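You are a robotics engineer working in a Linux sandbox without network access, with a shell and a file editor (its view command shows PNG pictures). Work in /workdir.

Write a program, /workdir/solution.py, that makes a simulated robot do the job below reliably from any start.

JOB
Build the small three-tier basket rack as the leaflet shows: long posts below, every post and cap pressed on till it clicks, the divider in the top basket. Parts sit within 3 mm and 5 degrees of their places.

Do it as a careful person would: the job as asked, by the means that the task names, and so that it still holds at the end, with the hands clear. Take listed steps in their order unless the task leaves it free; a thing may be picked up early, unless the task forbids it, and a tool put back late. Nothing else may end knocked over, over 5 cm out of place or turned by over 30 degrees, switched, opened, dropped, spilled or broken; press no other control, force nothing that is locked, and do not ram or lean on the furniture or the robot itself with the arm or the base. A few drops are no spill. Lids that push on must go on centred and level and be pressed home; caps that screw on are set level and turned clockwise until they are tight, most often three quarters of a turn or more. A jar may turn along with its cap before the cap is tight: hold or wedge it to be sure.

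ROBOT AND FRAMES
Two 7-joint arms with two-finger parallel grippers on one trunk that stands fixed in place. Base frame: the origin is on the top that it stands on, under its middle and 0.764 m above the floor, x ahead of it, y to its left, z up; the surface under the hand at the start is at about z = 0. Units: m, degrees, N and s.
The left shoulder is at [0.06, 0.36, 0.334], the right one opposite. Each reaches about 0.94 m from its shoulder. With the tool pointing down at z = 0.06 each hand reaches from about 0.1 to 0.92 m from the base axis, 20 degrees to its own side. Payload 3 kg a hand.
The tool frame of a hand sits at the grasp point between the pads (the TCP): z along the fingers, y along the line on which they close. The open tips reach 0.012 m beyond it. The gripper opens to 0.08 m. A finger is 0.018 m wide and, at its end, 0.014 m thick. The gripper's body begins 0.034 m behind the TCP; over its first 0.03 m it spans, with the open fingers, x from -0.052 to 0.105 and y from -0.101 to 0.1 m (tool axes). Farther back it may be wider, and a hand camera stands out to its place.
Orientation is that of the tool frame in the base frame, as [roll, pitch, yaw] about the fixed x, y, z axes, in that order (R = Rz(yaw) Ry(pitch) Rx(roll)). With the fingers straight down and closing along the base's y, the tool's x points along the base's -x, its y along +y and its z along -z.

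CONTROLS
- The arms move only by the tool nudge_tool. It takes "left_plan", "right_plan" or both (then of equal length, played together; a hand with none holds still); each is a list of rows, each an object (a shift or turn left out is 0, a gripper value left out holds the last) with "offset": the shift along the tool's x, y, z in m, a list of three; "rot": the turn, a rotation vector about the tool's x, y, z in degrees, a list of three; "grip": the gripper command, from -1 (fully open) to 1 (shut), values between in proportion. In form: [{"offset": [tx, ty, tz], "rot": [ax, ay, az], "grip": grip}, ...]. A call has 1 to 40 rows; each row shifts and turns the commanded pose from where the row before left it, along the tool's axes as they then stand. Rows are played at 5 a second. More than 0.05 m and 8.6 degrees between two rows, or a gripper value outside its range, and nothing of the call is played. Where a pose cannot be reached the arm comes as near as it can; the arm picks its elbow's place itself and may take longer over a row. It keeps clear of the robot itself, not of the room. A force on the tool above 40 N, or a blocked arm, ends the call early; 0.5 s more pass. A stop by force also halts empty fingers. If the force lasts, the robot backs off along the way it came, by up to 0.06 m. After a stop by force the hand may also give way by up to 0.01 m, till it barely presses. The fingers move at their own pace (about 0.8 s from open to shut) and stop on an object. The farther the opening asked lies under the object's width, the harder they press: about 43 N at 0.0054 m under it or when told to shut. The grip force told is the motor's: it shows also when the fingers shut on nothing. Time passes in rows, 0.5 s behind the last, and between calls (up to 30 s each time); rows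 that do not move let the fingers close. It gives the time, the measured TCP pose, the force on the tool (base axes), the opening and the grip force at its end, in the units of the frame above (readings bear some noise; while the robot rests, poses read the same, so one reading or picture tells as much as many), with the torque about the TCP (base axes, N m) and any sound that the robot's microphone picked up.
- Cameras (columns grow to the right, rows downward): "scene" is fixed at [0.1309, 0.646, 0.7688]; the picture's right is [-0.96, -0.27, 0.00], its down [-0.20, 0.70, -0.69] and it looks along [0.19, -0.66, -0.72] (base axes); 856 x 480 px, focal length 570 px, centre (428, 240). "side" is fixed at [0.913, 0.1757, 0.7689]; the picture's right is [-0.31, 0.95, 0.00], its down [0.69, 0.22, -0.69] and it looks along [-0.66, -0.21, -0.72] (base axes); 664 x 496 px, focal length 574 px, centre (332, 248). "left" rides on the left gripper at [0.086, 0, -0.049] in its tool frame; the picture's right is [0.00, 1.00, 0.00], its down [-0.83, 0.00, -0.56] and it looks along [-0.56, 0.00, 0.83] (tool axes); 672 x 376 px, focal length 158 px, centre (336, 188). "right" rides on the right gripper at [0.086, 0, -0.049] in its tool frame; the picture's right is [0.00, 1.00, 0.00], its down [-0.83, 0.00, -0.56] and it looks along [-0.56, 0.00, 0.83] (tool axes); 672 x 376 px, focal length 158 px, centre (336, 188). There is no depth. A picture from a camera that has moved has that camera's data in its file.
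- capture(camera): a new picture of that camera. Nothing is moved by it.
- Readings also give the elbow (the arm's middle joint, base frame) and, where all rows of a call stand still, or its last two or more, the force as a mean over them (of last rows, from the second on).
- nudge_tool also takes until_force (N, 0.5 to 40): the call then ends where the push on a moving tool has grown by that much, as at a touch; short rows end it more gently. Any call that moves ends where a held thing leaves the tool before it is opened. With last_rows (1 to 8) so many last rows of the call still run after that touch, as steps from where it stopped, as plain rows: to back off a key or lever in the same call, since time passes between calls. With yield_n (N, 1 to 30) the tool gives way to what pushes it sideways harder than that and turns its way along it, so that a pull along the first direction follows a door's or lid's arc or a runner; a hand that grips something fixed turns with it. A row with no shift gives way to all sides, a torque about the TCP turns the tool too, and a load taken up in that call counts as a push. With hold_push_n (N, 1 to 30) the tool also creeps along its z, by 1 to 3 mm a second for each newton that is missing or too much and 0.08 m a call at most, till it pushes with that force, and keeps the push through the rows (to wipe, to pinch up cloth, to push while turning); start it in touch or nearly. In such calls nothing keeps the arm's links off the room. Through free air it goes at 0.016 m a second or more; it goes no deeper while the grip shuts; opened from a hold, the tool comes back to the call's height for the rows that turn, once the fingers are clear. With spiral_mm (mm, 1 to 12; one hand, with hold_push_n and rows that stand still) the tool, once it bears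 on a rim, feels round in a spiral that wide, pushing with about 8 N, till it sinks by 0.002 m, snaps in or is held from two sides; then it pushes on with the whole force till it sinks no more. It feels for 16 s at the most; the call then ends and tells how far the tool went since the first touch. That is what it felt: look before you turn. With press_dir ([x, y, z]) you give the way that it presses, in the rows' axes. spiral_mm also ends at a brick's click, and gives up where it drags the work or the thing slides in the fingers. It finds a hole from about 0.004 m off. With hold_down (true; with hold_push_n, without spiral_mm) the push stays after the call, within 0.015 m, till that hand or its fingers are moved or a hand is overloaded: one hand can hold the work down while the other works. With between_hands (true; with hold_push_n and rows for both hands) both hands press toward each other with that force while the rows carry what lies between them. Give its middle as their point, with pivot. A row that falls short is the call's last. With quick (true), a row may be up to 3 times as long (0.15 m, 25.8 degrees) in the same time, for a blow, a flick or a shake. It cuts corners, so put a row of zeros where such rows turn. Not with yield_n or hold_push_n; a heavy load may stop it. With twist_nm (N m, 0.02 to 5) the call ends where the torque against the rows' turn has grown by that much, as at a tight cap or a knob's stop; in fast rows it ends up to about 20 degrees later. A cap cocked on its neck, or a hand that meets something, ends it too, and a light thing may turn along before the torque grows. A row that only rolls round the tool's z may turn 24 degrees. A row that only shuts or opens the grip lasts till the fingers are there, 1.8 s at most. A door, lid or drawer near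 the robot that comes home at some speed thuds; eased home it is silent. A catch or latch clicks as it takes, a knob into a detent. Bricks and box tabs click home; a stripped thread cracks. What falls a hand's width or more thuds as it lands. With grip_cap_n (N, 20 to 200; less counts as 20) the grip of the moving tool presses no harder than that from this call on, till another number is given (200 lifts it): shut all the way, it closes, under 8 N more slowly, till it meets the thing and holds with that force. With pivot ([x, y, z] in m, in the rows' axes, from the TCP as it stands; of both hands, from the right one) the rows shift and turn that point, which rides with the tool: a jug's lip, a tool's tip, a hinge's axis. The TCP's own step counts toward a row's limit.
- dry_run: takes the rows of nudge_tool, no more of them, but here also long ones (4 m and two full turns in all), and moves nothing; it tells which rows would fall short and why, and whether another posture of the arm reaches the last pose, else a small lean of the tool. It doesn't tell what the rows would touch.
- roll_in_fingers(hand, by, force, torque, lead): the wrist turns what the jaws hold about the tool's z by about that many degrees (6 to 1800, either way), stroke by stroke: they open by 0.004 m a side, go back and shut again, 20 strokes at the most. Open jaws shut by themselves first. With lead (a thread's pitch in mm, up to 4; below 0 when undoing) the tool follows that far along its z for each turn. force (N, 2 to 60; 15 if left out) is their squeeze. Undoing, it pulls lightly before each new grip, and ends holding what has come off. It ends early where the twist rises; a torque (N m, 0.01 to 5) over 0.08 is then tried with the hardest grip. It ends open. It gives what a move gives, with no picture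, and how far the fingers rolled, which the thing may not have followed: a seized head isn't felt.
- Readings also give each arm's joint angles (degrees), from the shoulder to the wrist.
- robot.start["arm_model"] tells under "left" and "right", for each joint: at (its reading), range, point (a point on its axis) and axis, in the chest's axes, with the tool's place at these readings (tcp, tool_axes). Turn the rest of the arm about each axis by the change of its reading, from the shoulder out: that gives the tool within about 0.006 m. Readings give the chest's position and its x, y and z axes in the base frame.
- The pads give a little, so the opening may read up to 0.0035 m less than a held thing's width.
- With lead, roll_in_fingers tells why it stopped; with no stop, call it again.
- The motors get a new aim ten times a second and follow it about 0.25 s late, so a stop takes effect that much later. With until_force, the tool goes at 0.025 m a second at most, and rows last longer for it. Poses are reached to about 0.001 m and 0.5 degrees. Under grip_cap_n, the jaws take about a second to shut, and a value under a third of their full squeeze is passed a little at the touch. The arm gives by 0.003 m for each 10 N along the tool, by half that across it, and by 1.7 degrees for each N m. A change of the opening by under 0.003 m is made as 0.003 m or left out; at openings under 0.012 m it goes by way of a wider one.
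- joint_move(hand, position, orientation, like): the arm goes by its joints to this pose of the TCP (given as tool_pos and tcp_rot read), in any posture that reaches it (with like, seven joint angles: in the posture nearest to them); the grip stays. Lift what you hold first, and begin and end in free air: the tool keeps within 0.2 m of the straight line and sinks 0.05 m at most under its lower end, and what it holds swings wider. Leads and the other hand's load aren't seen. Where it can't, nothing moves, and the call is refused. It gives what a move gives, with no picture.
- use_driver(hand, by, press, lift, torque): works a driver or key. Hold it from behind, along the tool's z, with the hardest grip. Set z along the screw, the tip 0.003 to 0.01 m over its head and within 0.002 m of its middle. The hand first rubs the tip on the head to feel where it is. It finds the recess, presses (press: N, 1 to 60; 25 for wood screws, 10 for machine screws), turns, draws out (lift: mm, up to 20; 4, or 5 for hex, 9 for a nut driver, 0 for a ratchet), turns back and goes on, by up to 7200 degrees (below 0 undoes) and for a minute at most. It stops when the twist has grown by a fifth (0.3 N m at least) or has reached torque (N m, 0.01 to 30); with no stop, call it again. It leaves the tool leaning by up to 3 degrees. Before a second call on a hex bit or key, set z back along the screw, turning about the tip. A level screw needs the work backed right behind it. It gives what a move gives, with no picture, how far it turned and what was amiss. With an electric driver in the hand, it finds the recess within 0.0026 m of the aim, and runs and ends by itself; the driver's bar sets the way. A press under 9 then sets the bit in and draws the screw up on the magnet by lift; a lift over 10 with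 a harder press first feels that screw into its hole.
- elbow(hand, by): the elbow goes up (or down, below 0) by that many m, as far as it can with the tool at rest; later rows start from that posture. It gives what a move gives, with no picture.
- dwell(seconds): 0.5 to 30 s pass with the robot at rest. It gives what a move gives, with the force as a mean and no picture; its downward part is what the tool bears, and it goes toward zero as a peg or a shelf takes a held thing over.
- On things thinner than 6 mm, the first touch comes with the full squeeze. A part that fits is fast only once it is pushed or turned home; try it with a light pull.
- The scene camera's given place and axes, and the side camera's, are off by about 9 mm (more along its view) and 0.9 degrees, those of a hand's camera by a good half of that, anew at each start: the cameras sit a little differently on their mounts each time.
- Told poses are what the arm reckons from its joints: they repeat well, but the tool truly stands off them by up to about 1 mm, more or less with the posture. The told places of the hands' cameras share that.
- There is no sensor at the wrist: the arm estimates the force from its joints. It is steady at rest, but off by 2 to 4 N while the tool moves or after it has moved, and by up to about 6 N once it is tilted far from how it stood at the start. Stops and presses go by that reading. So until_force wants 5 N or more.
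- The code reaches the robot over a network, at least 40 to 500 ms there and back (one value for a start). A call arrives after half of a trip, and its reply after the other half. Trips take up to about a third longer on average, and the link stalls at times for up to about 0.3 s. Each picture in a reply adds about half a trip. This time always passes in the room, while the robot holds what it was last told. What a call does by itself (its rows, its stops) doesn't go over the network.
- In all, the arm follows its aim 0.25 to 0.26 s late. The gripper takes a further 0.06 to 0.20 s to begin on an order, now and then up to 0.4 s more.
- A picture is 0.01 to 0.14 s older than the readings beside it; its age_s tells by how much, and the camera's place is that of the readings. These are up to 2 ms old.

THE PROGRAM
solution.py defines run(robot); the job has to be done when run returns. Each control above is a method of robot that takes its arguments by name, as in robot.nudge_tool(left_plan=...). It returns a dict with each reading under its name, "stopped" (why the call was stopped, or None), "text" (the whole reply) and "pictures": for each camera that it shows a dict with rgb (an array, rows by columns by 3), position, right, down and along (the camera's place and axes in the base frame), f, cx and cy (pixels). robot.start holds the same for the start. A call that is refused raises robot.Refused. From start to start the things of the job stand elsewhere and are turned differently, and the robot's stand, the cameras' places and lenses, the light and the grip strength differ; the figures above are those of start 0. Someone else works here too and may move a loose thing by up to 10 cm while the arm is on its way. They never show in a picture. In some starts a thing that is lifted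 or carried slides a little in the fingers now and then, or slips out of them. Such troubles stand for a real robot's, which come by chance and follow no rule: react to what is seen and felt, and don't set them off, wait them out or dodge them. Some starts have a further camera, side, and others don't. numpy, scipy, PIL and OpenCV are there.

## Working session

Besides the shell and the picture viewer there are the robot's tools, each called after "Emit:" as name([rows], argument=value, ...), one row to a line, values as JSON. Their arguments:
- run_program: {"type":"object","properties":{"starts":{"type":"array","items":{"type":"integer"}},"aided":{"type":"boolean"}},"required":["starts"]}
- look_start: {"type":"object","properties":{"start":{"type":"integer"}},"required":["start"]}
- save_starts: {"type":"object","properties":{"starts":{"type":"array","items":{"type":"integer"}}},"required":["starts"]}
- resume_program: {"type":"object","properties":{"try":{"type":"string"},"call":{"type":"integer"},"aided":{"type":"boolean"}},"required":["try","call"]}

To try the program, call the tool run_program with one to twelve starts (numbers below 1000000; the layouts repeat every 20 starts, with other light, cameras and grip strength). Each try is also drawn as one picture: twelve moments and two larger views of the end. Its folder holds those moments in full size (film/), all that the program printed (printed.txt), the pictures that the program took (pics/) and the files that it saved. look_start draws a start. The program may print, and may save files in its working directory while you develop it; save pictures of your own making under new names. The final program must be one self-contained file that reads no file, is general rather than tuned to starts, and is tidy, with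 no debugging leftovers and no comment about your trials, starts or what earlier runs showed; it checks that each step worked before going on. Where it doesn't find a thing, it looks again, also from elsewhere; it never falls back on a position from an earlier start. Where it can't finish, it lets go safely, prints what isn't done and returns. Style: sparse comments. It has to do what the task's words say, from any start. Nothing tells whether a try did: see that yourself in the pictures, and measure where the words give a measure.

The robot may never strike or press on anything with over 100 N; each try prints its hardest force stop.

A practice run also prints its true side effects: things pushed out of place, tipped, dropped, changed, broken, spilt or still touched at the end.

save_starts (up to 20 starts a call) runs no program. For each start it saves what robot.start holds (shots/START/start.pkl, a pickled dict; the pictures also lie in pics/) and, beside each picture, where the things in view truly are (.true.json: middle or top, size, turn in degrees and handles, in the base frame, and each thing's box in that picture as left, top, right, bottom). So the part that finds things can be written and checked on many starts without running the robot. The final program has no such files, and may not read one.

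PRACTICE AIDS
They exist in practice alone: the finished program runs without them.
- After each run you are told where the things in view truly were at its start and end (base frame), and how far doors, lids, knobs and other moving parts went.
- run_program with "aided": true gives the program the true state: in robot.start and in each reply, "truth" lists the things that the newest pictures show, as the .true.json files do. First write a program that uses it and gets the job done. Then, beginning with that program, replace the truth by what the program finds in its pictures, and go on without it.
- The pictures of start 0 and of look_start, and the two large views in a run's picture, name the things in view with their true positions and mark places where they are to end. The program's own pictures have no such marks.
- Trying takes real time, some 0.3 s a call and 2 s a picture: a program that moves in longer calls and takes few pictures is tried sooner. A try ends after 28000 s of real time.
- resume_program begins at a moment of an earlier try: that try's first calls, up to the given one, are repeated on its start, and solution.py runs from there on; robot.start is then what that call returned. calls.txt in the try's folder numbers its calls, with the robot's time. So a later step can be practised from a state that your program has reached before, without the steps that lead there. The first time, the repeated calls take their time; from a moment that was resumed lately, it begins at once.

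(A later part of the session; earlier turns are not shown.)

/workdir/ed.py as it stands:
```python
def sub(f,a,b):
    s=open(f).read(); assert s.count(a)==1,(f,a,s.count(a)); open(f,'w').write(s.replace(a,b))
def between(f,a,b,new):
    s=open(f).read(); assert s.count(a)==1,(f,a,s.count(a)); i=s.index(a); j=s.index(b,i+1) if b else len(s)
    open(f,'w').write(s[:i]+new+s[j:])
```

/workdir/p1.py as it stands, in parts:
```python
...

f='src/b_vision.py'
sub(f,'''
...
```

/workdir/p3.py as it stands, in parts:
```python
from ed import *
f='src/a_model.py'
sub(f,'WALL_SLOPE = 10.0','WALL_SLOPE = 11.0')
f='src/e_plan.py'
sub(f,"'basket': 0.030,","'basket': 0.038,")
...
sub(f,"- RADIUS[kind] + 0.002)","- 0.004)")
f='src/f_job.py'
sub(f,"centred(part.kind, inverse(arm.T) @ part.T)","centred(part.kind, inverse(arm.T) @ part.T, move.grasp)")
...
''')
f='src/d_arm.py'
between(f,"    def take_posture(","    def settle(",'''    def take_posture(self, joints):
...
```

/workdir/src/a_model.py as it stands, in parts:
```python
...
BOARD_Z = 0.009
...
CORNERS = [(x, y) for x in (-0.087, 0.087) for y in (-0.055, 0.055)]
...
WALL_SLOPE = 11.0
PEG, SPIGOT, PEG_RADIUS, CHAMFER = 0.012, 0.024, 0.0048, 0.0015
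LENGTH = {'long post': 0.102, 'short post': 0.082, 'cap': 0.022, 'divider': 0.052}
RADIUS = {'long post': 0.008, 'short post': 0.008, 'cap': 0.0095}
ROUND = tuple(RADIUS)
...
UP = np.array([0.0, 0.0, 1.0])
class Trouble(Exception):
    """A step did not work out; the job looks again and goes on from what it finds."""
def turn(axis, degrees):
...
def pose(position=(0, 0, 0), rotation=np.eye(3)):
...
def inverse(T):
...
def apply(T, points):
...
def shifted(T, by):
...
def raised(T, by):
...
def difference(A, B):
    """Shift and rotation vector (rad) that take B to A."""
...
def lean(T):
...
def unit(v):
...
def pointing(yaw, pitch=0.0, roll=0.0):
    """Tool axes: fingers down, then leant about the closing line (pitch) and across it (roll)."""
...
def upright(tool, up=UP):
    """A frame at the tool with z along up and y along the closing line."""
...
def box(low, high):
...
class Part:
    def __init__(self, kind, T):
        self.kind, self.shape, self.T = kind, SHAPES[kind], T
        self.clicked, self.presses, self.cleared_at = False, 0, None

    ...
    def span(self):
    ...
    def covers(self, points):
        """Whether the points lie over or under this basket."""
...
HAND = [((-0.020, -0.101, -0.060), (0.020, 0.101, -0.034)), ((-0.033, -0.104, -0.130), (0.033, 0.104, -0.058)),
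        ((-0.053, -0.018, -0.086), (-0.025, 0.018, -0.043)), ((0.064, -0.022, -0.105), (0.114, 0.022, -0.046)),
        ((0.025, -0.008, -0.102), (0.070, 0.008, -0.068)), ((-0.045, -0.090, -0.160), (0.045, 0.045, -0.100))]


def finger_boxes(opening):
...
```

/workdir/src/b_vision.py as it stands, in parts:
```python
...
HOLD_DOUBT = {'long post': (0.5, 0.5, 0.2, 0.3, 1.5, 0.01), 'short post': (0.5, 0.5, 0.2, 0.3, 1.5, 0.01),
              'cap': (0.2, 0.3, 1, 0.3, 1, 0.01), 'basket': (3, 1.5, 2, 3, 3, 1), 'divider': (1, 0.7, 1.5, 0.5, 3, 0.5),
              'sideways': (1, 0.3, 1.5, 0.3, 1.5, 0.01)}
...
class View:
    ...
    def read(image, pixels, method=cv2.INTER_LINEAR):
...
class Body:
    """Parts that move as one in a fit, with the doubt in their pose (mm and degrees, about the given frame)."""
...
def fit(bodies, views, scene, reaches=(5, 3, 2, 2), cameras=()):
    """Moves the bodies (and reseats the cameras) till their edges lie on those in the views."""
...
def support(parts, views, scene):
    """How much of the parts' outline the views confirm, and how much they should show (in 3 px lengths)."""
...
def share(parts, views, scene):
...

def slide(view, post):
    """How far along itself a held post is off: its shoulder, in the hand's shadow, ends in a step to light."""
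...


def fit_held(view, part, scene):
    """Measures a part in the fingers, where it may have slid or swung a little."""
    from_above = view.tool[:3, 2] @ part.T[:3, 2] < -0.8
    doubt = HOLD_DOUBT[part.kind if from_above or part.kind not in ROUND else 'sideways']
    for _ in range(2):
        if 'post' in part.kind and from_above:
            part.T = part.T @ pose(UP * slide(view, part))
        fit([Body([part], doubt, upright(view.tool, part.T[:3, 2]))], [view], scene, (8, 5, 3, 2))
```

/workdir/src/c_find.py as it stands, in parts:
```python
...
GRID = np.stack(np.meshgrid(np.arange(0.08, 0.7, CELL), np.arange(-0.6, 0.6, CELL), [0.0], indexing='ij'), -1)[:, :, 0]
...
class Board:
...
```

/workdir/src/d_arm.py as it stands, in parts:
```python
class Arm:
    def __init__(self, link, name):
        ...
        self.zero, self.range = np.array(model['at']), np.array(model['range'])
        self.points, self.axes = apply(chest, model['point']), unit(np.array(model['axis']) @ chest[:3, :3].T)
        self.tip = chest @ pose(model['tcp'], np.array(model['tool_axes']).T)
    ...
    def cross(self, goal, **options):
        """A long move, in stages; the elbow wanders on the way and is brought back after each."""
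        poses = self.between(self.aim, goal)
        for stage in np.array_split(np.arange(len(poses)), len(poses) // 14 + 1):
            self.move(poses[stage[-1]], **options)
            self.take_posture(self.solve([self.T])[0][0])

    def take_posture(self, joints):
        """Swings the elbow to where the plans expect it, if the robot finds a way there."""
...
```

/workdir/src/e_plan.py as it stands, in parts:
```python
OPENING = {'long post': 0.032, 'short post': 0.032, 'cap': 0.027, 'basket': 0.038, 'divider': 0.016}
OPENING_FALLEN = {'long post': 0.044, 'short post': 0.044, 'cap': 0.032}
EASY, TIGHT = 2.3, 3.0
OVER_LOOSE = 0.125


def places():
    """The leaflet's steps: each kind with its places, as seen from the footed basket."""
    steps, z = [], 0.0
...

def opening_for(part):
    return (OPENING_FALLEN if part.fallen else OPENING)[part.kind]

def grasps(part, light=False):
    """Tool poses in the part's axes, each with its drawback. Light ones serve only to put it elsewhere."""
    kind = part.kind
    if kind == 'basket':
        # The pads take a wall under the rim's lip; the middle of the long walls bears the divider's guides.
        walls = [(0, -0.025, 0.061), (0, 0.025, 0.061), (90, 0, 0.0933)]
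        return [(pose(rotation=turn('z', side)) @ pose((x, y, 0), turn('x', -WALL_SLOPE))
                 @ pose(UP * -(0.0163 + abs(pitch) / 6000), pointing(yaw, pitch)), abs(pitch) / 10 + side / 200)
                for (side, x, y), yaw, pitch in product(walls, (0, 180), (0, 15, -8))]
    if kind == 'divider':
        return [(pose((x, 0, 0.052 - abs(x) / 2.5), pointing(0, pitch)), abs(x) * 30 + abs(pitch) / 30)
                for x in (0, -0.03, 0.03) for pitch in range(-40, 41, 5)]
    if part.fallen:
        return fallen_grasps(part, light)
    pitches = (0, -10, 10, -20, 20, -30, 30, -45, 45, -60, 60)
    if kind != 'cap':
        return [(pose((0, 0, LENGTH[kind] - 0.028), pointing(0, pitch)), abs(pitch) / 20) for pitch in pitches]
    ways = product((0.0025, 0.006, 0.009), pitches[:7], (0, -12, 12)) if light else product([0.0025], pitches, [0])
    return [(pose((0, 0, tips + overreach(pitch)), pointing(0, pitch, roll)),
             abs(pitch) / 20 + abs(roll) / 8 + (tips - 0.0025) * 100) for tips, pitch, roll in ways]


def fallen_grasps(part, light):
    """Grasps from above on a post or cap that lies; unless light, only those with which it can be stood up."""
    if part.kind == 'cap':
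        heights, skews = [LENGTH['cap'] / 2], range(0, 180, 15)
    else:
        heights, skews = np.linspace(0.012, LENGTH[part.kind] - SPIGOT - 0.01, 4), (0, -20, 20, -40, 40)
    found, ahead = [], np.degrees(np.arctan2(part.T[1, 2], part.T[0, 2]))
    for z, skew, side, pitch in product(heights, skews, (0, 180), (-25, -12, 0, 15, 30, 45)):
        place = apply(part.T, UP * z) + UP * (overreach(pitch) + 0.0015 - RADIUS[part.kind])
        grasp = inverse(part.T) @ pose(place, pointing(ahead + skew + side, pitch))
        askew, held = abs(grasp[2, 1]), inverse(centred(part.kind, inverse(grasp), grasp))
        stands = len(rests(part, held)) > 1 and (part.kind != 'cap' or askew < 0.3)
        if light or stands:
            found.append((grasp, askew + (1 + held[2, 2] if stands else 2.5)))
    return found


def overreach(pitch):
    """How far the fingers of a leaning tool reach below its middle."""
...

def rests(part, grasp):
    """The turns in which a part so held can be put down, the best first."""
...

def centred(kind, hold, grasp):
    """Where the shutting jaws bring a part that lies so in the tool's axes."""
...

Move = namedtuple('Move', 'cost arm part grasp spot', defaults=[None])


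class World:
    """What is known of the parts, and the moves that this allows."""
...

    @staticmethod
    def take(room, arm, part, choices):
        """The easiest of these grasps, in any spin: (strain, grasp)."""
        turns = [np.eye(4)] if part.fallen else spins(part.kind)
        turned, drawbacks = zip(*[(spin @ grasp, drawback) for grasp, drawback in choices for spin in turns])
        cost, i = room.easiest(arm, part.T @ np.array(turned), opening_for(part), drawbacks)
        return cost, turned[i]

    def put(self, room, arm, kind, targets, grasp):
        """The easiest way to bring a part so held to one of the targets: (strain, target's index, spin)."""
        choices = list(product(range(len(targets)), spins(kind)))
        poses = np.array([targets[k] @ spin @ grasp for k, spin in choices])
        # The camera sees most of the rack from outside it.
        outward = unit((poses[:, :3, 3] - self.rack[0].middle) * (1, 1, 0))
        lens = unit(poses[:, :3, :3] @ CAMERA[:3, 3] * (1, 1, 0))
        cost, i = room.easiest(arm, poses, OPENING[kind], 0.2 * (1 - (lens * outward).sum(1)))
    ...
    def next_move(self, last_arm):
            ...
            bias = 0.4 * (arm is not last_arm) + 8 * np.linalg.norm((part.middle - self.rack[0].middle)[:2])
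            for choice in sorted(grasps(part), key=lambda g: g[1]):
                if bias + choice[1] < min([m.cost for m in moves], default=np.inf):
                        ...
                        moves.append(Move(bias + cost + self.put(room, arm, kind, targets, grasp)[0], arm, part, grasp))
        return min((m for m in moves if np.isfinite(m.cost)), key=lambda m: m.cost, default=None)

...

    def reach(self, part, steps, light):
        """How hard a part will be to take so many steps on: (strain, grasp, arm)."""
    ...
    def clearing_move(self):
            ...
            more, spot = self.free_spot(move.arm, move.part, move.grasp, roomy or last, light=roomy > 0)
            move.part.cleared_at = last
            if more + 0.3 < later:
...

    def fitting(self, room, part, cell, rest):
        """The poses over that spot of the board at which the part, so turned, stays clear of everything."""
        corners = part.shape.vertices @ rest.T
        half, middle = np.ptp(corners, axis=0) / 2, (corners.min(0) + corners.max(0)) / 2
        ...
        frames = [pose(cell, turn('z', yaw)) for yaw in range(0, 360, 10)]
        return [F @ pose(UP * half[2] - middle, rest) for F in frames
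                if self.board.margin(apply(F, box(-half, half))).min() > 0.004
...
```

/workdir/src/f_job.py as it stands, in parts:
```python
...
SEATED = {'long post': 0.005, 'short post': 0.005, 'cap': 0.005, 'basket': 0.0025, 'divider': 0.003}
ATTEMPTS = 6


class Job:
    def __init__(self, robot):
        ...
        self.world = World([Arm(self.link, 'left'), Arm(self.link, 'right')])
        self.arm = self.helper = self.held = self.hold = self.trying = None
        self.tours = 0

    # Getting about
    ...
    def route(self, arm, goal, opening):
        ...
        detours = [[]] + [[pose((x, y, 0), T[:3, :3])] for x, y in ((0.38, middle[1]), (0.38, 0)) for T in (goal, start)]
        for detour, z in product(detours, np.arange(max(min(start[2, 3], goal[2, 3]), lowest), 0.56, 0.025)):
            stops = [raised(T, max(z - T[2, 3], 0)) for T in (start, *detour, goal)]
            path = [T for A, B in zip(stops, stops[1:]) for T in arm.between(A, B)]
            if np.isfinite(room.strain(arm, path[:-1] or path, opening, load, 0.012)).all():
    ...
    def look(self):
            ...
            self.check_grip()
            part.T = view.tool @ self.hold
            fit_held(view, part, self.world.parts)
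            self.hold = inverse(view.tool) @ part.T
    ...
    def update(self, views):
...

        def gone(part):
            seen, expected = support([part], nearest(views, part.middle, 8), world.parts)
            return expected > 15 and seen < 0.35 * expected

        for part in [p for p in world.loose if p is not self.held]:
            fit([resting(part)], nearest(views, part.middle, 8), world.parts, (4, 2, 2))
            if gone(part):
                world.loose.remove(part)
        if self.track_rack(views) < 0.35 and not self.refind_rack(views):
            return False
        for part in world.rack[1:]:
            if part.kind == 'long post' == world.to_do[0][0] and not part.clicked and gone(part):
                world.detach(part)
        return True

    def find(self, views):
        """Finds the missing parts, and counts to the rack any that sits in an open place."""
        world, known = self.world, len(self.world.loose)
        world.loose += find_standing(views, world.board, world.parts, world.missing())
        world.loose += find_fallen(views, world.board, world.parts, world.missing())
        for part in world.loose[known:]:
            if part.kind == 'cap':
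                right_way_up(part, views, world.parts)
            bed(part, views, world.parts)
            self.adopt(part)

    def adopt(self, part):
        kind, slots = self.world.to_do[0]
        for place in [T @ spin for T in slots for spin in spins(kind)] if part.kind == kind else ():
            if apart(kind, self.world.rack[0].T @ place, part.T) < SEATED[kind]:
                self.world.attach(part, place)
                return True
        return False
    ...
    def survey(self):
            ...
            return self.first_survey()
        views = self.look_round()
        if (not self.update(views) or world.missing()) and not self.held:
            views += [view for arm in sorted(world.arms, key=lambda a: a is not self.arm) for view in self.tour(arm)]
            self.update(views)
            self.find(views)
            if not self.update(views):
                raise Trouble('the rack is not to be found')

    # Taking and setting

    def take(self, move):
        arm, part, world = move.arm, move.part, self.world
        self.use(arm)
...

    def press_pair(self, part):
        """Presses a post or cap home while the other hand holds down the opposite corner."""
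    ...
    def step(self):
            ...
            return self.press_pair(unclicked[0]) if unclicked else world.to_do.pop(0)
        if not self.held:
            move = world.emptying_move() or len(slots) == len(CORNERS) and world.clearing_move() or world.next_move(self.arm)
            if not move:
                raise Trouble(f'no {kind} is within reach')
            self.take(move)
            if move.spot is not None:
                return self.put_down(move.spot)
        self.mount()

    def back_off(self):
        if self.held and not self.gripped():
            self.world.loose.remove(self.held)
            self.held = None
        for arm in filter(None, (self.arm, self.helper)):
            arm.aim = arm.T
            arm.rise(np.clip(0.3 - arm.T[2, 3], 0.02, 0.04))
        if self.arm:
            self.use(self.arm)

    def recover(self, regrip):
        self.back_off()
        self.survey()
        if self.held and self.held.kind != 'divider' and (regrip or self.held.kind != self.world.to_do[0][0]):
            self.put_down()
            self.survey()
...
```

View /workdir/v/y1.png

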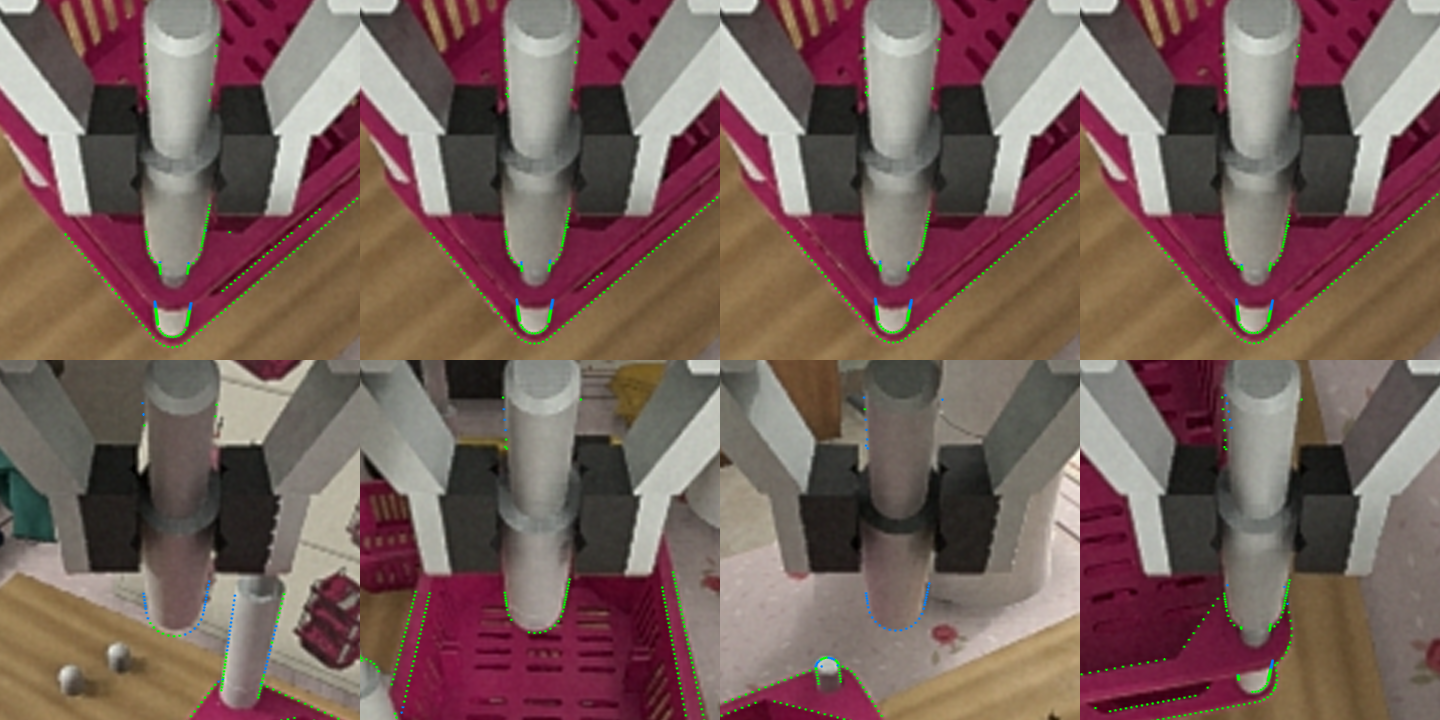

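```bash
cd /workdir; cat > p_edit1.py <<'E'
from ed import *
f='src/e_plan.py'
between(f,"OPENING_FALLEN =","EASY, TIGHT","")
sub(f,"OVER_LOOSE = 0.125\n","""OVER_LOOSE = 0.125

Grasp = namedtuple('Grasp', 'T opening drawback')
Move = namedtuple('Move', 'cost grasp arm part spot', defaults=[None])
""")
sub(f,"""Move = namedtuple('Move', 'cost arm part grasp spot', defaults=[None])


""","")
between(f,"def opening_for(part):","def overreach(",'''def grasps(part, light=False):
    """Tool poses in the part's axes, each with its drawback. Light ones serve only to put it elsewhere."""
    if part.fallen:
        return fallen_grasps(part)
    kind, pitches = part.kind, (0, -10, 10, -20, 20, -30, 30, -45, 45, -60, 60)
    if kind == 'basket':
        # The pads take a wall under the rim's lip; the middle of the long walls bears the divider's guides.
        walls = [(0, -0.025, 0.061), (0, 0.025, 0.061), (90, 0, 0.0933)]
        found = [(pose(rotation=turn('z', side)) @ pose((x, y, 0), turn('x', -WALL_SLOPE))
                  @ pose(UP * -(0.0163 + abs(pitch) / 6000), pointing(yaw, pitch)), abs(pitch) / 10 + side / 200)
                 for (side, x, y), yaw, pitch in product(walls, (0, 180), (0, 15, -8))]
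    elif kind == 'divider':
        found = [(pose((x, 0, 0.052 - abs(x) / 2.5), pointing(0, pitch)), abs(x) * 30 + abs(pitch) / 30)
                 for x in (0, -0.03, 0.03) for pitch in range(-40, 41, 5)]
    elif kind == 'cap':
        ways = product((0.0025, 0.006, 0.009), pitches[:7], (0, -12, 12)) if light else product([0.0025], pitches, [0])
        found = [(pose((0, 0, tips + overreach(pitch)), pointing(0, pitch, roll)),
                  abs(pitch) / 20 + abs(roll) / 8 + (tips - 0.0025) * 100) for tips, pitch, roll in ways]
    else:
        found = [(pose((0, 0, LENGTH[kind] - 0.028), pointing(0, pitch)), abs(pitch) / 20) for pitch in pitches]
    return [Grasp(T, OPENING[kind], drawback) for T, drawback in found]


def stations(part):
    """Points on the axis of a post's or cap's thick part."""
    heights = [0.010] if part.kind == 'cap' else np.linspace(0.01, LENGTH[part.kind] - SPIGOT - 0.008, 4)
    return apply(part.T, np.outer(heights, UP))


def fallen_grasps(part):
    """Grasps from above on a post or cap that lies; those with which it can be stood up are preferred."""
    skews = range(0, 180, 15) if part.kind == 'cap' else (0, -20, 20, -40, 40)
    found, ahead = [], np.degrees(np.arctan2(part.T[1, 2], part.T[0, 2]))
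    for station, tips, skew, side, pitch in product(stations(part), (0.0015, 0.005), skews, (0, 180), PITCHES):
        place = station + UP * (overreach(pitch) + tips - RADIUS[part.kind])
        T = inverse(part.T) @ pose(place, pointing(ahead + skew + side, pitch))
        skin, askew = apply(inverse(T), part.shape.skin), abs(T[2, 1])
        if gap_to_boxes(skin, HAND) > 0.002:
            half = abs(skin[abs(skin[:, 0]) < 0.011, 1]).max()
            held = inverse(centred(part.kind, inverse(T), T))
            stands = rest(part, held)[2, 2] > 0.5 and (part.kind != 'cap' or askew < 0.3)
            drawback = askew + (tips - 0.0015) * 100 + (1 + held[2, 2] if stands else 3)
            found.append(Grasp(T, np.ceil(half / 0.002 + 2.2) * 0.004, drawback))
    return found


def touches(part):
    """Ways to set shut fingertips on a post or cap, to drag it."""
    crests = stations(part) + UP * RADIUS[part.kind] if part.fallen else [apply(part.T, UP * LENGTH[part.kind])]
    return [Grasp(inverse(part.T) @ pose(crest, pointing(yaw, pitch)) @ pose((-0.009 * np.sign(pitch), 0, -0.012)),
                  0.0, abs(pitch) / 40) for crest, yaw, pitch in product(crests, range(0, 360, 15), PITCHES)]


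''')
sub(f,"EASY, TIGHT = 2.3, 3.0\n","PITCHES = (-25, -12, 0, 15, 30, 45)\nEASY, TIGHT = 2.3, 3.0\n")
between(f,"def rests(part, grasp):","def centred(",'''def rest(part, grasp):
    """How a part so held is turned when it is put down: standing, if the hand leaves room for that."""
    if not part.fallen:
        return np.eye(3)
    hand = apply(grasp, HAND_CORNERS)
    # A cap that is let go leaning rocks back onto its foot.
    for tilt in (0, 12, -12, 24, -24) if part.kind == 'cap' else (0,):
        R = Rotation.from_rotvec(grasp[:3, 1] * tilt, degrees=True).as_matrix()
        if (hand @ R[2]).min() > (part.shape.vertices @ R[2]).min() + 0.005 and R[2] @ grasp[:3, 2] < -0.3:
            return R
    up = -unit(grasp[:3, 2] * (1, 1, 0))
    return np.array([UP, np.cross(up, UP), up])


''')
between(f,"    @staticmethod\n    def take(","    def put(",'''    @staticmethod
    def take(room, arm, part, choices):
        """The easiest of these grasps, in any spin."""
        turns, moves = [np.eye(4)] if part.fallen else spins(part.kind), [Move(np.inf, None, arm, part)]
        for opening in sorted({g.opening for g in choices}):
            turned = [g._replace(T=spin @ g.T) for g in choices if g.opening == opening for spin in turns]
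            cost, i = room.easiest(arm, [part.T @ g.T for g in turned], opening, [g.drawback for g in turned])
            moves.append(Move(cost, turned[i], arm, part))
        return min(moves, key=lambda m: m.cost)

    def reach(self, room, part, choices):
        """The easiest of these grasps, for either arm."""
        return min((self.take(room, arm, part, choices) for arm in self.arms), key=lambda m: m.cost)

''')
between(f,"            for choice in sorted(grasps(part)","        return min((m for m in moves if",'''            for choice in sorted(grasps(part), key=lambda g: g.drawback):
                if bias + choice.drawback < min([m.cost for m in moves], default=np.inf):
                    move = self.take(room, arm, part, [choice])
                    if np.isfinite(move.cost):
                        more = self.put(room, arm, kind, targets, move.grasp.T)[0]
                        moves.append(move._replace(cost=bias + move.cost + more))
''')
between(f,"    def reach(self, part, steps, light):","    def fitting(",'''    def horizon(self, kind):
        """In how many steps a part that is put down has to be taken again, and whether a light grasp will do then."""
        steps = [k for k, _ in self.to_do].index(kind)
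        # There is most free board for the caps, and the rack is still low, just before the short posts go on.
        return (steps - 2, True) if kind == 'cap' and steps > 2 else (steps, False)

    def strays(self):
        """The loose posts and caps that lie, or that are in a basket."""
        return [part for part in self.loose if part.kind in ROUND
                and (part.fallen or any(p.covers(part.middle) for p in self.parts))]

    def freeing_move(self, parts):
        """A move that brings one of these posts or caps nearer to standing in the open."""
        for part in parts:
            move = self.reach(self.room(part), part, grasps(part, light=True))
            spot = self.free_spot(move.arm, part, move.grasp.T)[1] if np.isfinite(move.cost) else None
            move = self.dragging_move(part) if spot is None else move._replace(spot=spot)
            if move:
                return move
        return None

    def slides(self, room, part):
        """The shortest shift each way that brings a post or cap to where the jaws can get at it."""
        skin, choices, found = apply(part.T, part.shape.skin), grasps(part, light=True), []
        gap, ground = min(room.tree.query(skin)[0].min() - 0.0005, 0.003), self.board.ground(skin).max()
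        ways = [unit(part.T[:3, 2] * (s, s, 0)) for s in (1, -1)]
        for way in ways if part.fallen else [turn('z', yaw)[:, 0] for yaw in range(0, 360, 30)]:
            for distance in np.arange(0.02, 0.21, 0.02):
                swept = np.vstack([skin + way * (distance - back) for back in (0, 0.007, 0.014)])
                moved = Part(part.kind, shifted(part.T, way * distance))
                if room.tree.query(swept)[0].min() < gap or self.board.ground(swept).max() > ground or (
                        self.board.ground(moved.middle) < ground):
                    break
                if self.reach(room, moved, choices).cost < 5:
                    found.append(way * distance)
                    break
        return sorted(found, key=np.linalg.norm)

    def dragging_move(self, part):
        """A move that slides a post or cap under the fingertips."""
        room, choices = self.room(part), touches(part)
        poses = np.array([part.T @ g.T for g in choices])
        for shift, arm in product(self.slides(room, part), self.arms):
            extra = np.array([g.drawback for g in choices])
            for s in np.linspace(0, 1, int(np.linalg.norm(shift) / 0.015) + 2):
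                open_ = np.isfinite(extra)
                extra[open_] += room.strain(arm, pose(shift * s) @ poses[open_], 0.0) / 4 if open_.any() else 0
            cost, i = room.easiest(arm, poses, 0.0, extra)
            if np.isfinite(cost):
                return Move(cost, choices[i], arm, part, shifted(part.T, shift))
        return None

    def clearing_move(self):
        """A move that takes a cap away from where the growing rack would shut it in."""
        ways = []
        for cap in [p for p in self.loose if p.kind == 'cap' and p.cleared_at != len(self.to_do) > 2]:
            steps, light = self.horizon('cap')
            in_the_end = self.reach(self.room(cap, len(self.to_do) - 2), cap, grasps(cap)).cost
            if in_the_end > EASY and not cap.fallen:
                move = self.reach(self.room(cap), cap, grasps(cap, light=True))
                later = self.reach(self.room(cap, steps), cap, grasps(cap, light)).cost if light else in_the_end
                if np.isfinite(move.cost) and (not light or later > max(move.cost + 0.7, TIGHT)):
                    ways.append((move, later))
        for move, later in sorted(ways, key=lambda w: w[0].cost):
            more, spot = self.free_spot(move.arm, move.part, move.grasp.T)
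            move.part.cleared_at = len(self.to_do)
            if more + 0.3 < later:
                return move._replace(spot=spot)
        return None

    def free_spot(self, arm, part, grasp):
        """Where on the board a part can be put now and be taken again when its turn comes: (strain, pose)."""
        held, best = inverse(centred(part.kind, inverse(grasp), grasp)), (np.inf, None)
        turned = rest(part, held)
        steps, light = self.horizon(part.kind) if turned[2, 2] > 0.5 else (0, False)
        now, later = self.room(part), self.room(part, steps)
        cells = GRID[::10, ::10].reshape(-1, 3) + UP * BOARD_Z
        free = (self.board.margin(cells) > 0.018) & (cKDTree(now.points[:, :2]).query(cells[:, :2])[0] > 0.026)
        cells = cells[free & ~np.any([p.covers(cells) for p in self.parts if p is not part], axis=0)]
        away = np.minimum(np.linalg.norm(cells - self.rack[0].middle, axis=1), 0.27)
        inside = np.minimum(self.board.margin(cells), 0.045)
        for rank, cell in enumerate(cells[np.argsort(np.linalg.norm(cells - part.middle, axis=1) - 6 * (away + inside))]):
            spots = self.fitting(now, part, cell, turned)
            cost, i = now.easiest(arm, [T @ held for T in spots], OPENING[part.kind]) if spots else (np.inf, 0)
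            if cost < best[0]:
                put = Part(part.kind, pose(cell) if turned[2, 2] > 0.5 and part.kind in ROUND else spots[i])
                again = self.reach(later, put, [g for g in grasps(put, light) if g.drawback < 1.2]).cost
                cost = max(cost, again + 2 * (again > EASY and not light))
                best = min(best, (cost, spots[i]), key=lambda b: b[0])
            if best[0] < 1.3 + rank / 80:
                break
        return best

''')
sub(f,'''    def fitting(self, room, part, cell, rest):''','''    def fitting(self, room, part, cell, turned):''')
sub(f,"corners = part.shape.vertices @ rest.T","corners = part.shape.vertices @ turned.T")
sub(f,"pose(UP * half[2] - middle, rest) for F","pose(UP * half[2] - middle, turned) for F")
sub('src/a_model.py',"((-0.045, -0.090, -0.160), (0.045, 0.045, -0.100))]\n","((-0.045, -0.090, -0.160), (0.045, 0.045, -0.100))]\nHAND_CORNERS = np.vstack([box(*b) for b in HAND])\n")
E
python3 p_edit1.py && python3 - <<'E'
from dev import *
for p in (30,-30):
    R=pointing(0,p); print(p,R[2], [ (R@np.array([x,0,0.012]))[2] for x in (-0.009,0.009)])
st=pickle.load(open('shots/0/start.pkl','rb')); print(st['arm_model']['left']['range'],st['arm_model']['right']['range'])
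E
```

```text
30 [ 0.5   0.   -0.87] [np.float64(-0.014892304845413264), np.float64(-0.0058923048454132656)]
-30 [-0.5   0.   -0.87] [np.float64(-0.0058923048454132656), np.float64(-0.014892304845413264)]
[[-164.0, 164.0], [-99.0, 99.0], [-164.0, 164.0], [6.0, 174.0], [-164.0, 164.0], [-33.0, 179.0], [-209.0, 119.0]] [[-164.0, 164.0], [-99.0, 99.0], [-164.0, 164.0], [6.0, 174.0], [-164.0, 164.0], [-33.0, 179.0], [-209.0, 119.0]]
```

```bash
cd /workdir; cat > p_edit2.py <<'E'
from ed import *
f='src/e_plan.py'
sub(f,"pose((-0.009 * np.sign(pitch), 0, -0.012))","pose((0.009 * np.sign(pitch), 0, -0.012))")
sub(f,"""        ways = []
        for cap in [p for p in self.loose if p.kind == 'cap' and p.cleared_at != len(self.to_do) > 2]:
            steps, light = self.horizon('cap')
            in_the_end = self.reach(self.room(cap, len(self.to_do) - 2), cap, grasps(cap)).cost
            if in_the_end > EASY and not cap.fallen:
""","""        ways, last = [], len(self.to_do) - 2
        for cap in [p for p in self.loose if p.kind == 'cap' and last > 0 and p.cleared_at != last and not p.fallen]:
            steps, light = self.horizon('cap')
            in_the_end = self.reach(self.room(cap, last), cap, grasps(cap)).cost
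            if in_the_end > EASY:
""")
sub(f,"move.part.cleared_at = len(self.to_do)","move.part.cleared_at = last")

f='src/a_model.py'
sub(f,"self.clicked, self.presses, self.cleared_at = False, 0, None","self.clicked, self.presses, self.cleared_at, self.sightings = False, 0, None, []")

f='src/b_vision.py'
sub(f,"def slide(view, post):",'''def absent(parts, views, scene):
    """Whether the views should show the parts, and do not."""
    seen, expected = support(parts, views, scene)
    return expected > 8 and seen < 0.3 * expected


def slide(view, post):''')
between(f,"def fit_held(","",'''def fit_held(view, part, scene):
    """Measures a part in the fingers, where it may have slid or swung."""
    start, best = inverse(view.tool) @ part.T, (-1.0, part.T)
    from_above = start[2, 2] < -0.8
    doubt = HOLD_DOUBT[part.kind if from_above or part.kind not in ROUND else 'sideways']
    for swing in (0,) if part.kind == 'cap' else (0, -10, 10, -20, 20, -32, 32):
        part.T = view.tool @ pose(rotation=turn('y', swing)) @ start
        for _ in range(2):
            if 'post' in part.kind and from_above:
                part.T = part.T @ pose(UP * slide(view, part))
            fit([Body([part], doubt, upright(view.tool, part.T[:3, 2]))], [view], scene, (8, 5, 3, 2))
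        best = max(best, (share([part], [view], scene) - 0.25 * bool(swing), part.T), key=lambda b: b[0])
        if best[0] > 0.4 and not swing:
            break
    part.T = best[1]
''')

f='src/d_arm.py'
sub(f,"""        self.points, self.axes = apply(chest""","""        # The robot stops short of a straight elbow.
        self.range[3, 0] = 24
        self.points, self.axes = apply(chest""")
sub(f,"""        poses = self.between(self.aim, goal)
        for stage in np.array_split(np.arange(len(poses)), len(poses) // 14 + 1):
            self.move(poses[stage[-1]], **options)
""","""        poses = self.between(self.aim, goal)
        changes = abs(np.diff(self.solve([self.aim] + poses)[0][:, :6], axis=0)).max(1)
        effort = np.cumsum(np.clip(changes / 40, 1 / 14, 0.5))
        for end in np.linspace(0, effort[-1], int(effort[-1]) + 2)[1:]:
            self.move(poses[np.searchsorted(effort, end)], **options)
""")

f='src/f_job.py'
sub(f,"ATTEMPTS = 6\n","ATTEMPTS, SIDE_MOVES = 8, 10\n")
sub(f,"""        self.arm = self.helper = self.held = self.hold = self.trying = None
        self.tours = 0
""","""        self.arm = self.helper = self.held = self.hold = self.grasped = self.trying = None
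        self.tours, self.side_moves = 0, Counter()
""")
between(f,"        for detour, z in product(detours,","            path = [T for A, B","""        levels = np.arange(min(max(min(start[2, 3], goal[2, 3]), lowest), 0.55), 0.56, 0.025)

        def lifted(T):
            poses = [raised(T, max(z - T[2, 3], 0)) for z in levels]
            highest = np.flatnonzero(arm.solve(poses)[3] > 6).max(initial=0)
            return [poses[min(i, highest)] for i in range(len(poses))]

        for stops in (list(stops) for detour in detours for stops in zip(*map(lifted, (start, *detour, goal)))):
""")
sub(f,"part.T = view.tool @ self.hold\n            fit_held","part.T = view.tool @ self.grasped\n            fit_held")
between(f,"        def gone(part):","    def find(self, views):",'''        def gone(part):
            seen, expected = support([part], nearest(views, part.middle, 8), world.parts)
            return expected > 15 and seen < 0.35 * expected

        for part in [p for p in world.loose if p is not self.held]:
            fit([resting(part)], nearest(views, part.middle, 8), world.parts, (4, 2, 2))
            part.cleared_at = None
            if gone(part):
                world.loose.remove(part)
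        if self.track_rack(views) < 0.35 and not self.refind_rack(views):
            return False
        for part in world.rack[1:]:
            if part.kind == world.to_do[0][0] and part.kind in ROUND and not part.clicked and gone(part):
                world.detach(part)
        return True

''')
between(f,"    def find(self, views):","    def adopt(",'''    def find(self, views):
        """Finds the missing parts, and counts to the rack any that sits in an open place."""
        world, known = self.world, len(self.world.loose)
        world.loose += find_standing(views, world.board, world.parts, world.missing())
        world.loose += find_fallen(views, world.board, world.parts, world.missing())
        for part in world.loose[known:]:
            self.sight(part, views)
            self.adopt(part)

    def sight(self, part, views):
        """Settles how a part lies, from these pictures and the earlier ones of it."""
        part.sightings = nearest(part.sightings + views, part.middle, 6)
        if part.kind == 'cap':
            right_way_up(part, part.sightings, self.world.parts)
        bed(part, part.sightings, self.world.parts)

''')
between(f,"        views = self.look_round()\n        if (not self.update(views)","    # Taking and setting",'''        views = self.look_round()
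        rack_shows = self.update(views)
        if rack_shows and world.missing() and not self.held:
            self.find(views)
        if (not rack_shows or world.missing()) and not self.held:
            views += [view for arm in sorted(world.arms, key=lambda a: a is not self.arm) for view in self.tour(arm)]
            self.update(views)
            self.find(views)
            if not self.update(views):
                raise Trouble('the rack is not to be found')

''')
between(f,"    def take(self, move):","    def press_pair(",'''    def approach(self, move):
        """Brings the fingers over a part and measures it from there; returns the tool's goal."""
        arm, part, world = move.arm, move.part, self.world
        self.use(arm)
        for _ in range(3):
            goal, was = part.T @ move.grasp.T, part.T
            self.trying = goal
            self.travel(raised(goal, part.span[1] + 0.026 - goal[2, 3]), move.grasp.opening)
            view = arm.look()
            fit([resting(part)], [view], world.parts, (6, 4, 2, 2))
            if absent([part], [view], world.parts):
                raise Trouble(f'the {part.kind} is no longer where it was')
            if part.kind == 'cap' and (part.fallen or part.sightings):
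                self.recheck(part, view)
            if apart(part.kind, part.T, was) < 0.005:
                break
        arm.take_posture(arm.solve([arm.T])[0][0])
        return part.T @ move.grasp.T

    def recheck(self, cap, view):
        """Makes sure from close by that a cap has its foot where it seemed to."""
        twin = Part('cap', cap.T)
        right_way_up(twin, [view] + cap.sightings[:3], [p for p in self.world.parts if p is not cap])
        if twin.T[:3, 2] @ cap.T[:3, 2] < 0.8:
            cap.T, self.trying = twin.T, None
            self.sight(cap, [view])
            raise Trouble('the cap lies otherwise than it seemed')

    def take(self, move):
        arm, part, goal = move.arm, move.part, self.approach(move)
        arm.settle(raised(goal, arm.T[2, 3] - goal[2, 3] - 0.008), 0.0008)
        if not arm.sink(arm.T[2, 3] - goal[2, 3], 9) and not arm.sink(arm.T[2, 3] - goal[2, 3], 6, step=0.002):
            raise Trouble(f'the fingers met something at the {part.kind}')
        arm.settle(goal, 0.0008)
        arm.grip(0)
        hold = centred(part.kind, inverse(arm.T) @ part.T, move.grasp.T)
        width = GRIPPED[part.kind] + 0.003 * (part.kind == 'cap') * abs(hold[1, 2])
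        if abs(arm.opening - width) > min(0.0035, width / 2):
            arm.grip(move.grasp.opening)
            raise Trouble(f'the fingers did not shut on the {part.kind} as they should')
        self.held, self.hold, self.grasped, part.sightings = part, hold, hold, []
        arm.rise(0.03)
        self.check_grip()

    def gripped(self):
        return self.arm.opening > GRIPPED[self.held.kind] / 2

    def check_grip(self):
        if not self.gripped():
            raise Trouble(f'the {self.held.kind} has left the fingers')

    def drag(self, move):
        """Slides a part along the board under the shut fingertips."""
        arm, part, shift = move.arm, move.part, move.spot[:3, 3] - move.part.T[:3, 3]
        arm.settle(raised(self.approach(move), 0.005), 0.001)
        if arm.sink(0.01, 5, step=0.001):
            raise Trouble(f'the {part.kind} is not under the fingers')
        start = arm.T[:3, 3]
        arm.line(raised(arm.aim, -0.0015))
        arm.line(shifted(arm.aim, shift), step=0.005, until_force=12)
        part.T, part.sightings = shifted(part.T, (arm.T[:3, 3] - start) * (1, 1, 0)), []
        arm.rise(0.035)
        self.check_lie(part, True)

    def check_lie(self, part, unsteady):
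        """Measures a part that has been let go; one that may have rolled or rocked is seen from all sides."""
        views = self.look_round() if unsteady else [self.arm.look()]
        fit([resting(part)], views, self.world.parts, (6, 4, 2, 2))
        if unsteady:
            self.sight(part, views)
        if absent([part], views, self.world.parts):
            raise Trouble(f'the {part.kind} does not rest where it was left')

    def let_go(self):
        arm, part = self.arm, self.held
        part.T = arm.T @ self.hold
        arm.ease()
        arm.grip(max(OPENING[part.kind], arm.opening + 0.009))
        self.held = None
        arm.rise(part.span[1] + 0.035 - arm.T[2, 3])

    def put_down(self, spot=None):
        """Puts the held part on the board, at that pose or wherever there is room."""
        arm, part, world = self.arm, self.held, self.world
        if spot is None:
            spot = world.free_spot(arm, part, inverse(self.hold))[1]
        if spot is None:
            raise Trouble(f'there is no room for the {part.kind}')
        self.trying = spot @ inverse(self.hold)
        self.travel(raised(self.trying, 0.025))
        self.look()
        arm.move(raised(spot @ inverse(self.hold), 0.02))
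        if arm.sink(0.016, 8):
            arm.sink(0.012, 5, step=0.001)
        self.let_go()
        part.T = spot
        self.check_lie(part, part.kind in ROUND and lean(spot) > 5)

    def hover(self, place, height):
        """Brings the held part that high over its place, with an eye on the rack; tells how well the rack shows."""
        arm, world, hold = self.arm, self.world, self.hold
        bulky = self.held.kind == 'basket'

        def tool(height):
            return raised(world.rack[0].T @ place, height) @ inverse(self.hold)

        def check(views):
            clear = self.track_rack(views)
            if absent(world.rack, views, world.parts):
                raise Trouble('the rack is no longer where it was')
            if np.linalg.norm(difference(self.hold, hold)[3:]) > 0.1:
                raise Trouble(f'the {self.held.kind} has swung in the fingers')
            return clear

        if bulky:
            across = (world.rack[0].T[:3, 3] - tool(0)[:3, 3]) * (1, 1, 0)
            check(self.look_from([shifted(tool(height + h), across * k) for k in (1.3, 0.9) for h in (0.045, 0.075)]))
            self.travel(tool(height + 0.03))
            if not arm.sink(0.03, 7):
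                raise Trouble('the basket met something over the rack')
            self.look()
            return 0.0
        self.travel(tool(height))
        return check([self.look()])

    def start_on(self, place):
        """Lowers the held part till it has begun to go onto its place on the rack."""
        arm, part, rack = self.arm, self.held, self.world.rack
        entry = ENTRY[part.kind]
        self.trying = rack[0].T @ place @ inverse(self.hold)
        for offset in SEARCH:
            clear = self.hover(place, entry + 0.016)
            goal = shifted(rack[0].T @ place @ inverse(self.hold), upright(arm.T)[:3, :2] @ offset * 1e-3)
            arm.settle(raised(goal, entry + 0.010), 0.001)
            arm.settle(raised(goal, entry + 0.0035), 0.0004)
            free, hold = arm.push, self.hold
            if arm.sink(0.008, 6, step=0.0006) and arm.push < free + 4:
                # On a miss the rack may tip instead of pushing back, so a picture has to confirm it.
                view = self.look()
                steady = not clear or self.track_rack([view], tilt=3) > 0.7 * clear
                off = difference(part.T, rack[0].T @ place)
                if steady and np.linalg.norm(off[:2]) < 0.003 and off[2] < entry - 0.002 and np.linalg.norm(off[3:5]) < 0.05:
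                    self.hold = hold
                    return
            self.check_grip()
            arm.rise(0.02, step=0.004)
        raise Trouble(f'the {part.kind} does not go on')

    def mount(self):
        """Brings the held part to one of its open places and pushes it home."""
        arm, part, world = self.arm, self.held, self.world
        kind, slots = world.to_do[0]
        _, k, spin = world.put(world.room(part), arm, kind, [world.rack[0].T @ T for T in slots], inverse(self.hold))
        clicks, place = self.link.clicks, slots[k] @ spin
        self.start_on(place)
        for _ in range(3):
            left = difference(arm.T @ self.hold, world.rack[0].T @ place)[2]
            if left < SEATED[kind] or arm.push > 12 or arm.sink(left + 0.001, 5, step=0.0015):
                break
        # The bare footed basket would tip under a push on one corner; its posts are pressed in pairs.
        if kind in ('short post', 'cap') and self.link.clicks == clicks and not arm.press(30, 0.004) and arm.push < 6:
            raise Trouble(f'the {kind} meets nothing to go onto')
        part.clicked = self.link.clicks > clicks
        self.let_go()
        if kind in ROUND:
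            world.attach(part, place)
            views = [arm.look()]
            self.track_rack(views)
            if not part.clicked and absent([part], views, world.parts):
                raise Trouble(f'the {kind} does not stay on')
            return
        views = self.look_round()
        self.track_rack(views)
        part.T = max((part.T, world.rack[0].T @ place), key=lambda T: self.bears_out(part, T, views))
        if self.bears_out(part, part.T, views) < 0.3 or not self.adopt(part):
            world.loose.remove(part)
            raise Trouble(f'the {kind} does not sit in its place')

    def bears_out(self, part, T, views):
        """Fits the part, starting from that pose, and tells how well it shows."""
        part.T = T
        fit([adrift(part)], views, self.world.parts, (4, 2, 2))
        return share([part], views, self.world.parts)

''')
between(f,"        if not self.held:\n            move = world.emptying","    def back_off(",'''        if not self.held:
            move = self.choose()
            if move.spot is not None:
                self.side_moves[len(world.rack)] += 1
                if not move.grasp.opening:
                    return self.drag(move)
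            self.take(move)
            if move.spot is not None:
                return self.put_down(move.spot)
        self.mount()

    def choose(self):
        """The next move: strays are seen to and caps cleared away before the rack grows round them."""
        world, (kind, slots) = self.world, self.world.to_do[0]
        aside = self.side_moves[len(world.rack)] < SIDE_MOVES
        move = (aside and world.freeing_move(world.strays())
                or aside and len(slots) == len(CORNERS) and world.clearing_move()
                or world.next_move(self.arm)
                or aside and kind in ROUND and world.freeing_move([p for p in world.loose if p.kind == kind]))
        if not move:
            raise Trouble(f'no {kind} is within reach')
        return move

''')
E
python3 p_edit2.py && ./mk.sh && grep -h -A1 'u5' runs/021_start40/log.txt | head -60 | cut -c1-150
```

```text
built
  #109 t196 r6 [460.5  60.   30. ] F[0.7 0.9 1.9] w17.9 u5  stopped in row 6 (right hand): the force on the tool changed by as much as was asked; the 
let_go 
--
  #135 t235 r7 [366.1 -67.6 135.6] F[ 0.2 -0.8  1.3] w15.0 u5  stopped in row 7 (right hand): the force on the tool changed by as much as was asked; t
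let_go 
--
  #156 t266 r6 [364.7 107.2 136.1] F[0.7 0.2 3. ] w15.0 u5  stopped in row 6 (right hand): the force on the tool changed by as much as was asked; the 
let_go 
--
  #180 t301 r5 [255.7 107.4 134.7] F[3.6 0.6 2.7] w15.0 u5  stopped in row 5 (right hand): the force on the tool changed by as much as was asked; the 
let_go 
--
  #209 t345 r7 [255.  -68.1 135.8] F[-0.4 -0.6  1.5] w15.0 u5  stopped in row 5 (right hand): the force on the tool changed by as much as was asked; t
let_go 
--
  #223 t367 r9 [365.6 -66.9 175.8] F[ 1.7 -1.1  3. ] w0.0 u5  stopped in row 6 (right hand): the force on the tool changed by as much as was asked; th
  #224 t368 l2 [255.4 106.3 178.4] F[-1.2  0.1 -1.4] w0.0   
  #225 t370 l9 [255.9 106.3 176.1] F[-0.2  0.1 -0.1] w0.0 u5  stopped in row 6 (left hand): the force on the tool changed by as much as was asked; the
  #226 t371 r1 [364.9 -67.4 175.6] F[ 1.4 -1.   3.7] w0.0   
--
  #253 t402 l9 [365.2 104.5 175.9] F[-0.6 -1.   2.4] w0.0 u5  stopped in row 6 (left hand): the force on the tool changed by as much as was asked; the
  #254 t404 r2 [253.4 -68.5 177.2] F[3.3 0.6 1.6] w0.0   
  #255 t405 r9 [253.7 -67.9 175.9] F[2.1 0.7 2. ] w0.0 u5  stopped in row 5 (right hand): the force on the tool changed by as much as was asked; the c
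  #256 t406 l1 [365.3 104.4 175.8] F[-1.2 -1.1  4. ] w0.0   
--
  #296 t459 r14 [251.9  45.  134.5] F[ 1.9 -0.1  1.4] w2.9 u5  
let_go 
--
  #334 t521 r6 [480.4 240.4  24.9] F[ 0.4 -0.3  4.7] w17.7 u5  
let_go 
--
  #358 t559 r6 [440.9 261.5  29.2] F[0.8 0.3 2.7] w17.7 u5  stopped in row 6 (right hand): the force on the tool changed by as much as was asked; the 
let_go 
--
  #390 t612 l6 [365.4 -67.8 206.4] F[-2.1  0.3  1.2] w15.0 u5  stopped in row 6 (left hand): the force on the tool changed by as much as was asked; th
  #391 t613 l1 [365.4 -67.8 206.3] F[-2.3  0.6  3.3] w15.0   
--
  #425 t657 l6 [363.9 106.9 205.9] F[-0.8 -1.   2.3] w14.8 u5  stopped in row 6 (left hand): the force on the tool changed by as much as was asked; th
  #426 t658 l1 [364.  106.8 205.8] F[-0.9 -0.9  4.1] w14.8   
--
  #457 t699 l6 [256.5 -68.2 205.7] F[-0.6 -0.6  6.1] w15.0 u5  
  #458 t700 l1 [256.4 -69.  205.4] F[-0.4 -0.1  7.9] w15.0   
--
  #503 t759 l7 [255.5 104.9 207.9] F[-1.5 -0.2  1. ] w14.8 u5  stopped in row 4 (left hand): the force on the tool changed by as much as was asked; th
  #504 t760 l1 [255.5 104.9 207.8] F[-2.   0.2  3.8] w14.8   
--
  #542 t817 l14 [369.   46.7 204.4] F[-0.6  0.9  3.6] w2.9 u5  
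let_go 
--
  #579 t880 l6 [364.6 106.8 237.3] F[-0.9 -1.4  1.9] w17.7 u5  stopped in row 6 (left hand): the force on the tool changed by as much as was asked; th
  #580 t881 l1 [364.7 106.7 237.2] F[-1.  -1.3  3.2] w17.7   
--
  #612 t926 l6 [369.3 -66.7 237.8] F[-1.3 -1.7  2.5] w18.0 u5  stopped in row 6 (left hand): the force on the tool changed by as much as was asked; th
  #613 t927 l1 [369.5 -66.8 237.7] F[-1.1 -1.6  4.7] w18.0   
--
  #655 t987 r6 [259.5 -69.4 239.5] F[ 0.7 -0.9  6.3] w18.0 u5  
  #656 t988 r1 [260.2 -68.5 239.1] F[-0.2 -3.  11.5] w18.0   
--
  #691 t1044 l6 [255.2 104.4 240. ] F[-0.4 -0.7  2.4] w17.3 u5  stopped in row 6 (left hand): the force on the tool changed by as much as was asked; t
  #692 t1045 l1 [255.2 104.3 240. ] F[-0.5 -0.3  4.1] w17.3   
```

```bash
cd /workdir; python3 - <<'E'
import glob,re,numpy as np,collections
D=collections.defaultdict(list)
for f in glob.glob('runs/02[01]_start*/log.txt'):
    L=open(f).read().splitlines(); ctx=''; kind=''
    for i,l in enumerate(L):
        if l.startswith('take'): kind=l[5:l.index('[')].strip()
        if l[:1].isalpha(): ctx=l.split()[0]
        m=re.search(r'share ([\d.]+) views (\d+)',l)
        if m: D[(ctx,kind if ctx!='update' else '',min(int(m[2]),4))].append(float(m[1]))
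for k,v in sorted(D.items()): print(k,len(v),np.percentile(v,[0,3,10,50]).round(2))
E
```

```text
('let_go', 'basket', 3) 22 [0.49 0.5  0.57 0.68]
('let_go', 'cap', 1) 37 [0.58 0.6  0.66 0.73]
('let_go', 'divider', 3) 7 [0.61 0.62 0.63 0.66]
('let_go', 'long post', 1) 48 [0.67 0.67 0.7  0.82]
('let_go', 'short post', 1) 48 [0.53 0.59 0.63 0.74]
('mount', 'basket', 0) 1 [0. 0. 0. 0.]
('mount', 'basket', 1) 22 [0.67 0.75 0.83 0.86]
('mount', 'cap', 1) 92 [0.56 0.58 0.6  0.73]
('mount', 'divider', 1) 20 [0.7  0.7  0.71 0.89]
('mount', 'long post', 1) 130 [0.67 0.69 0.75 0.86]
('mount', 'short post', 1) 112 [0.13 0.65 0.7  0.77]
('press_pair', 'long post', 1) 24 [0.56 0.64 0.72 0.81]
('update', '', 3) 51 [0.05 0.08 0.14 0.75]
('update', '', 4) 28 [0.32 0.32 0.5  0.72]
```

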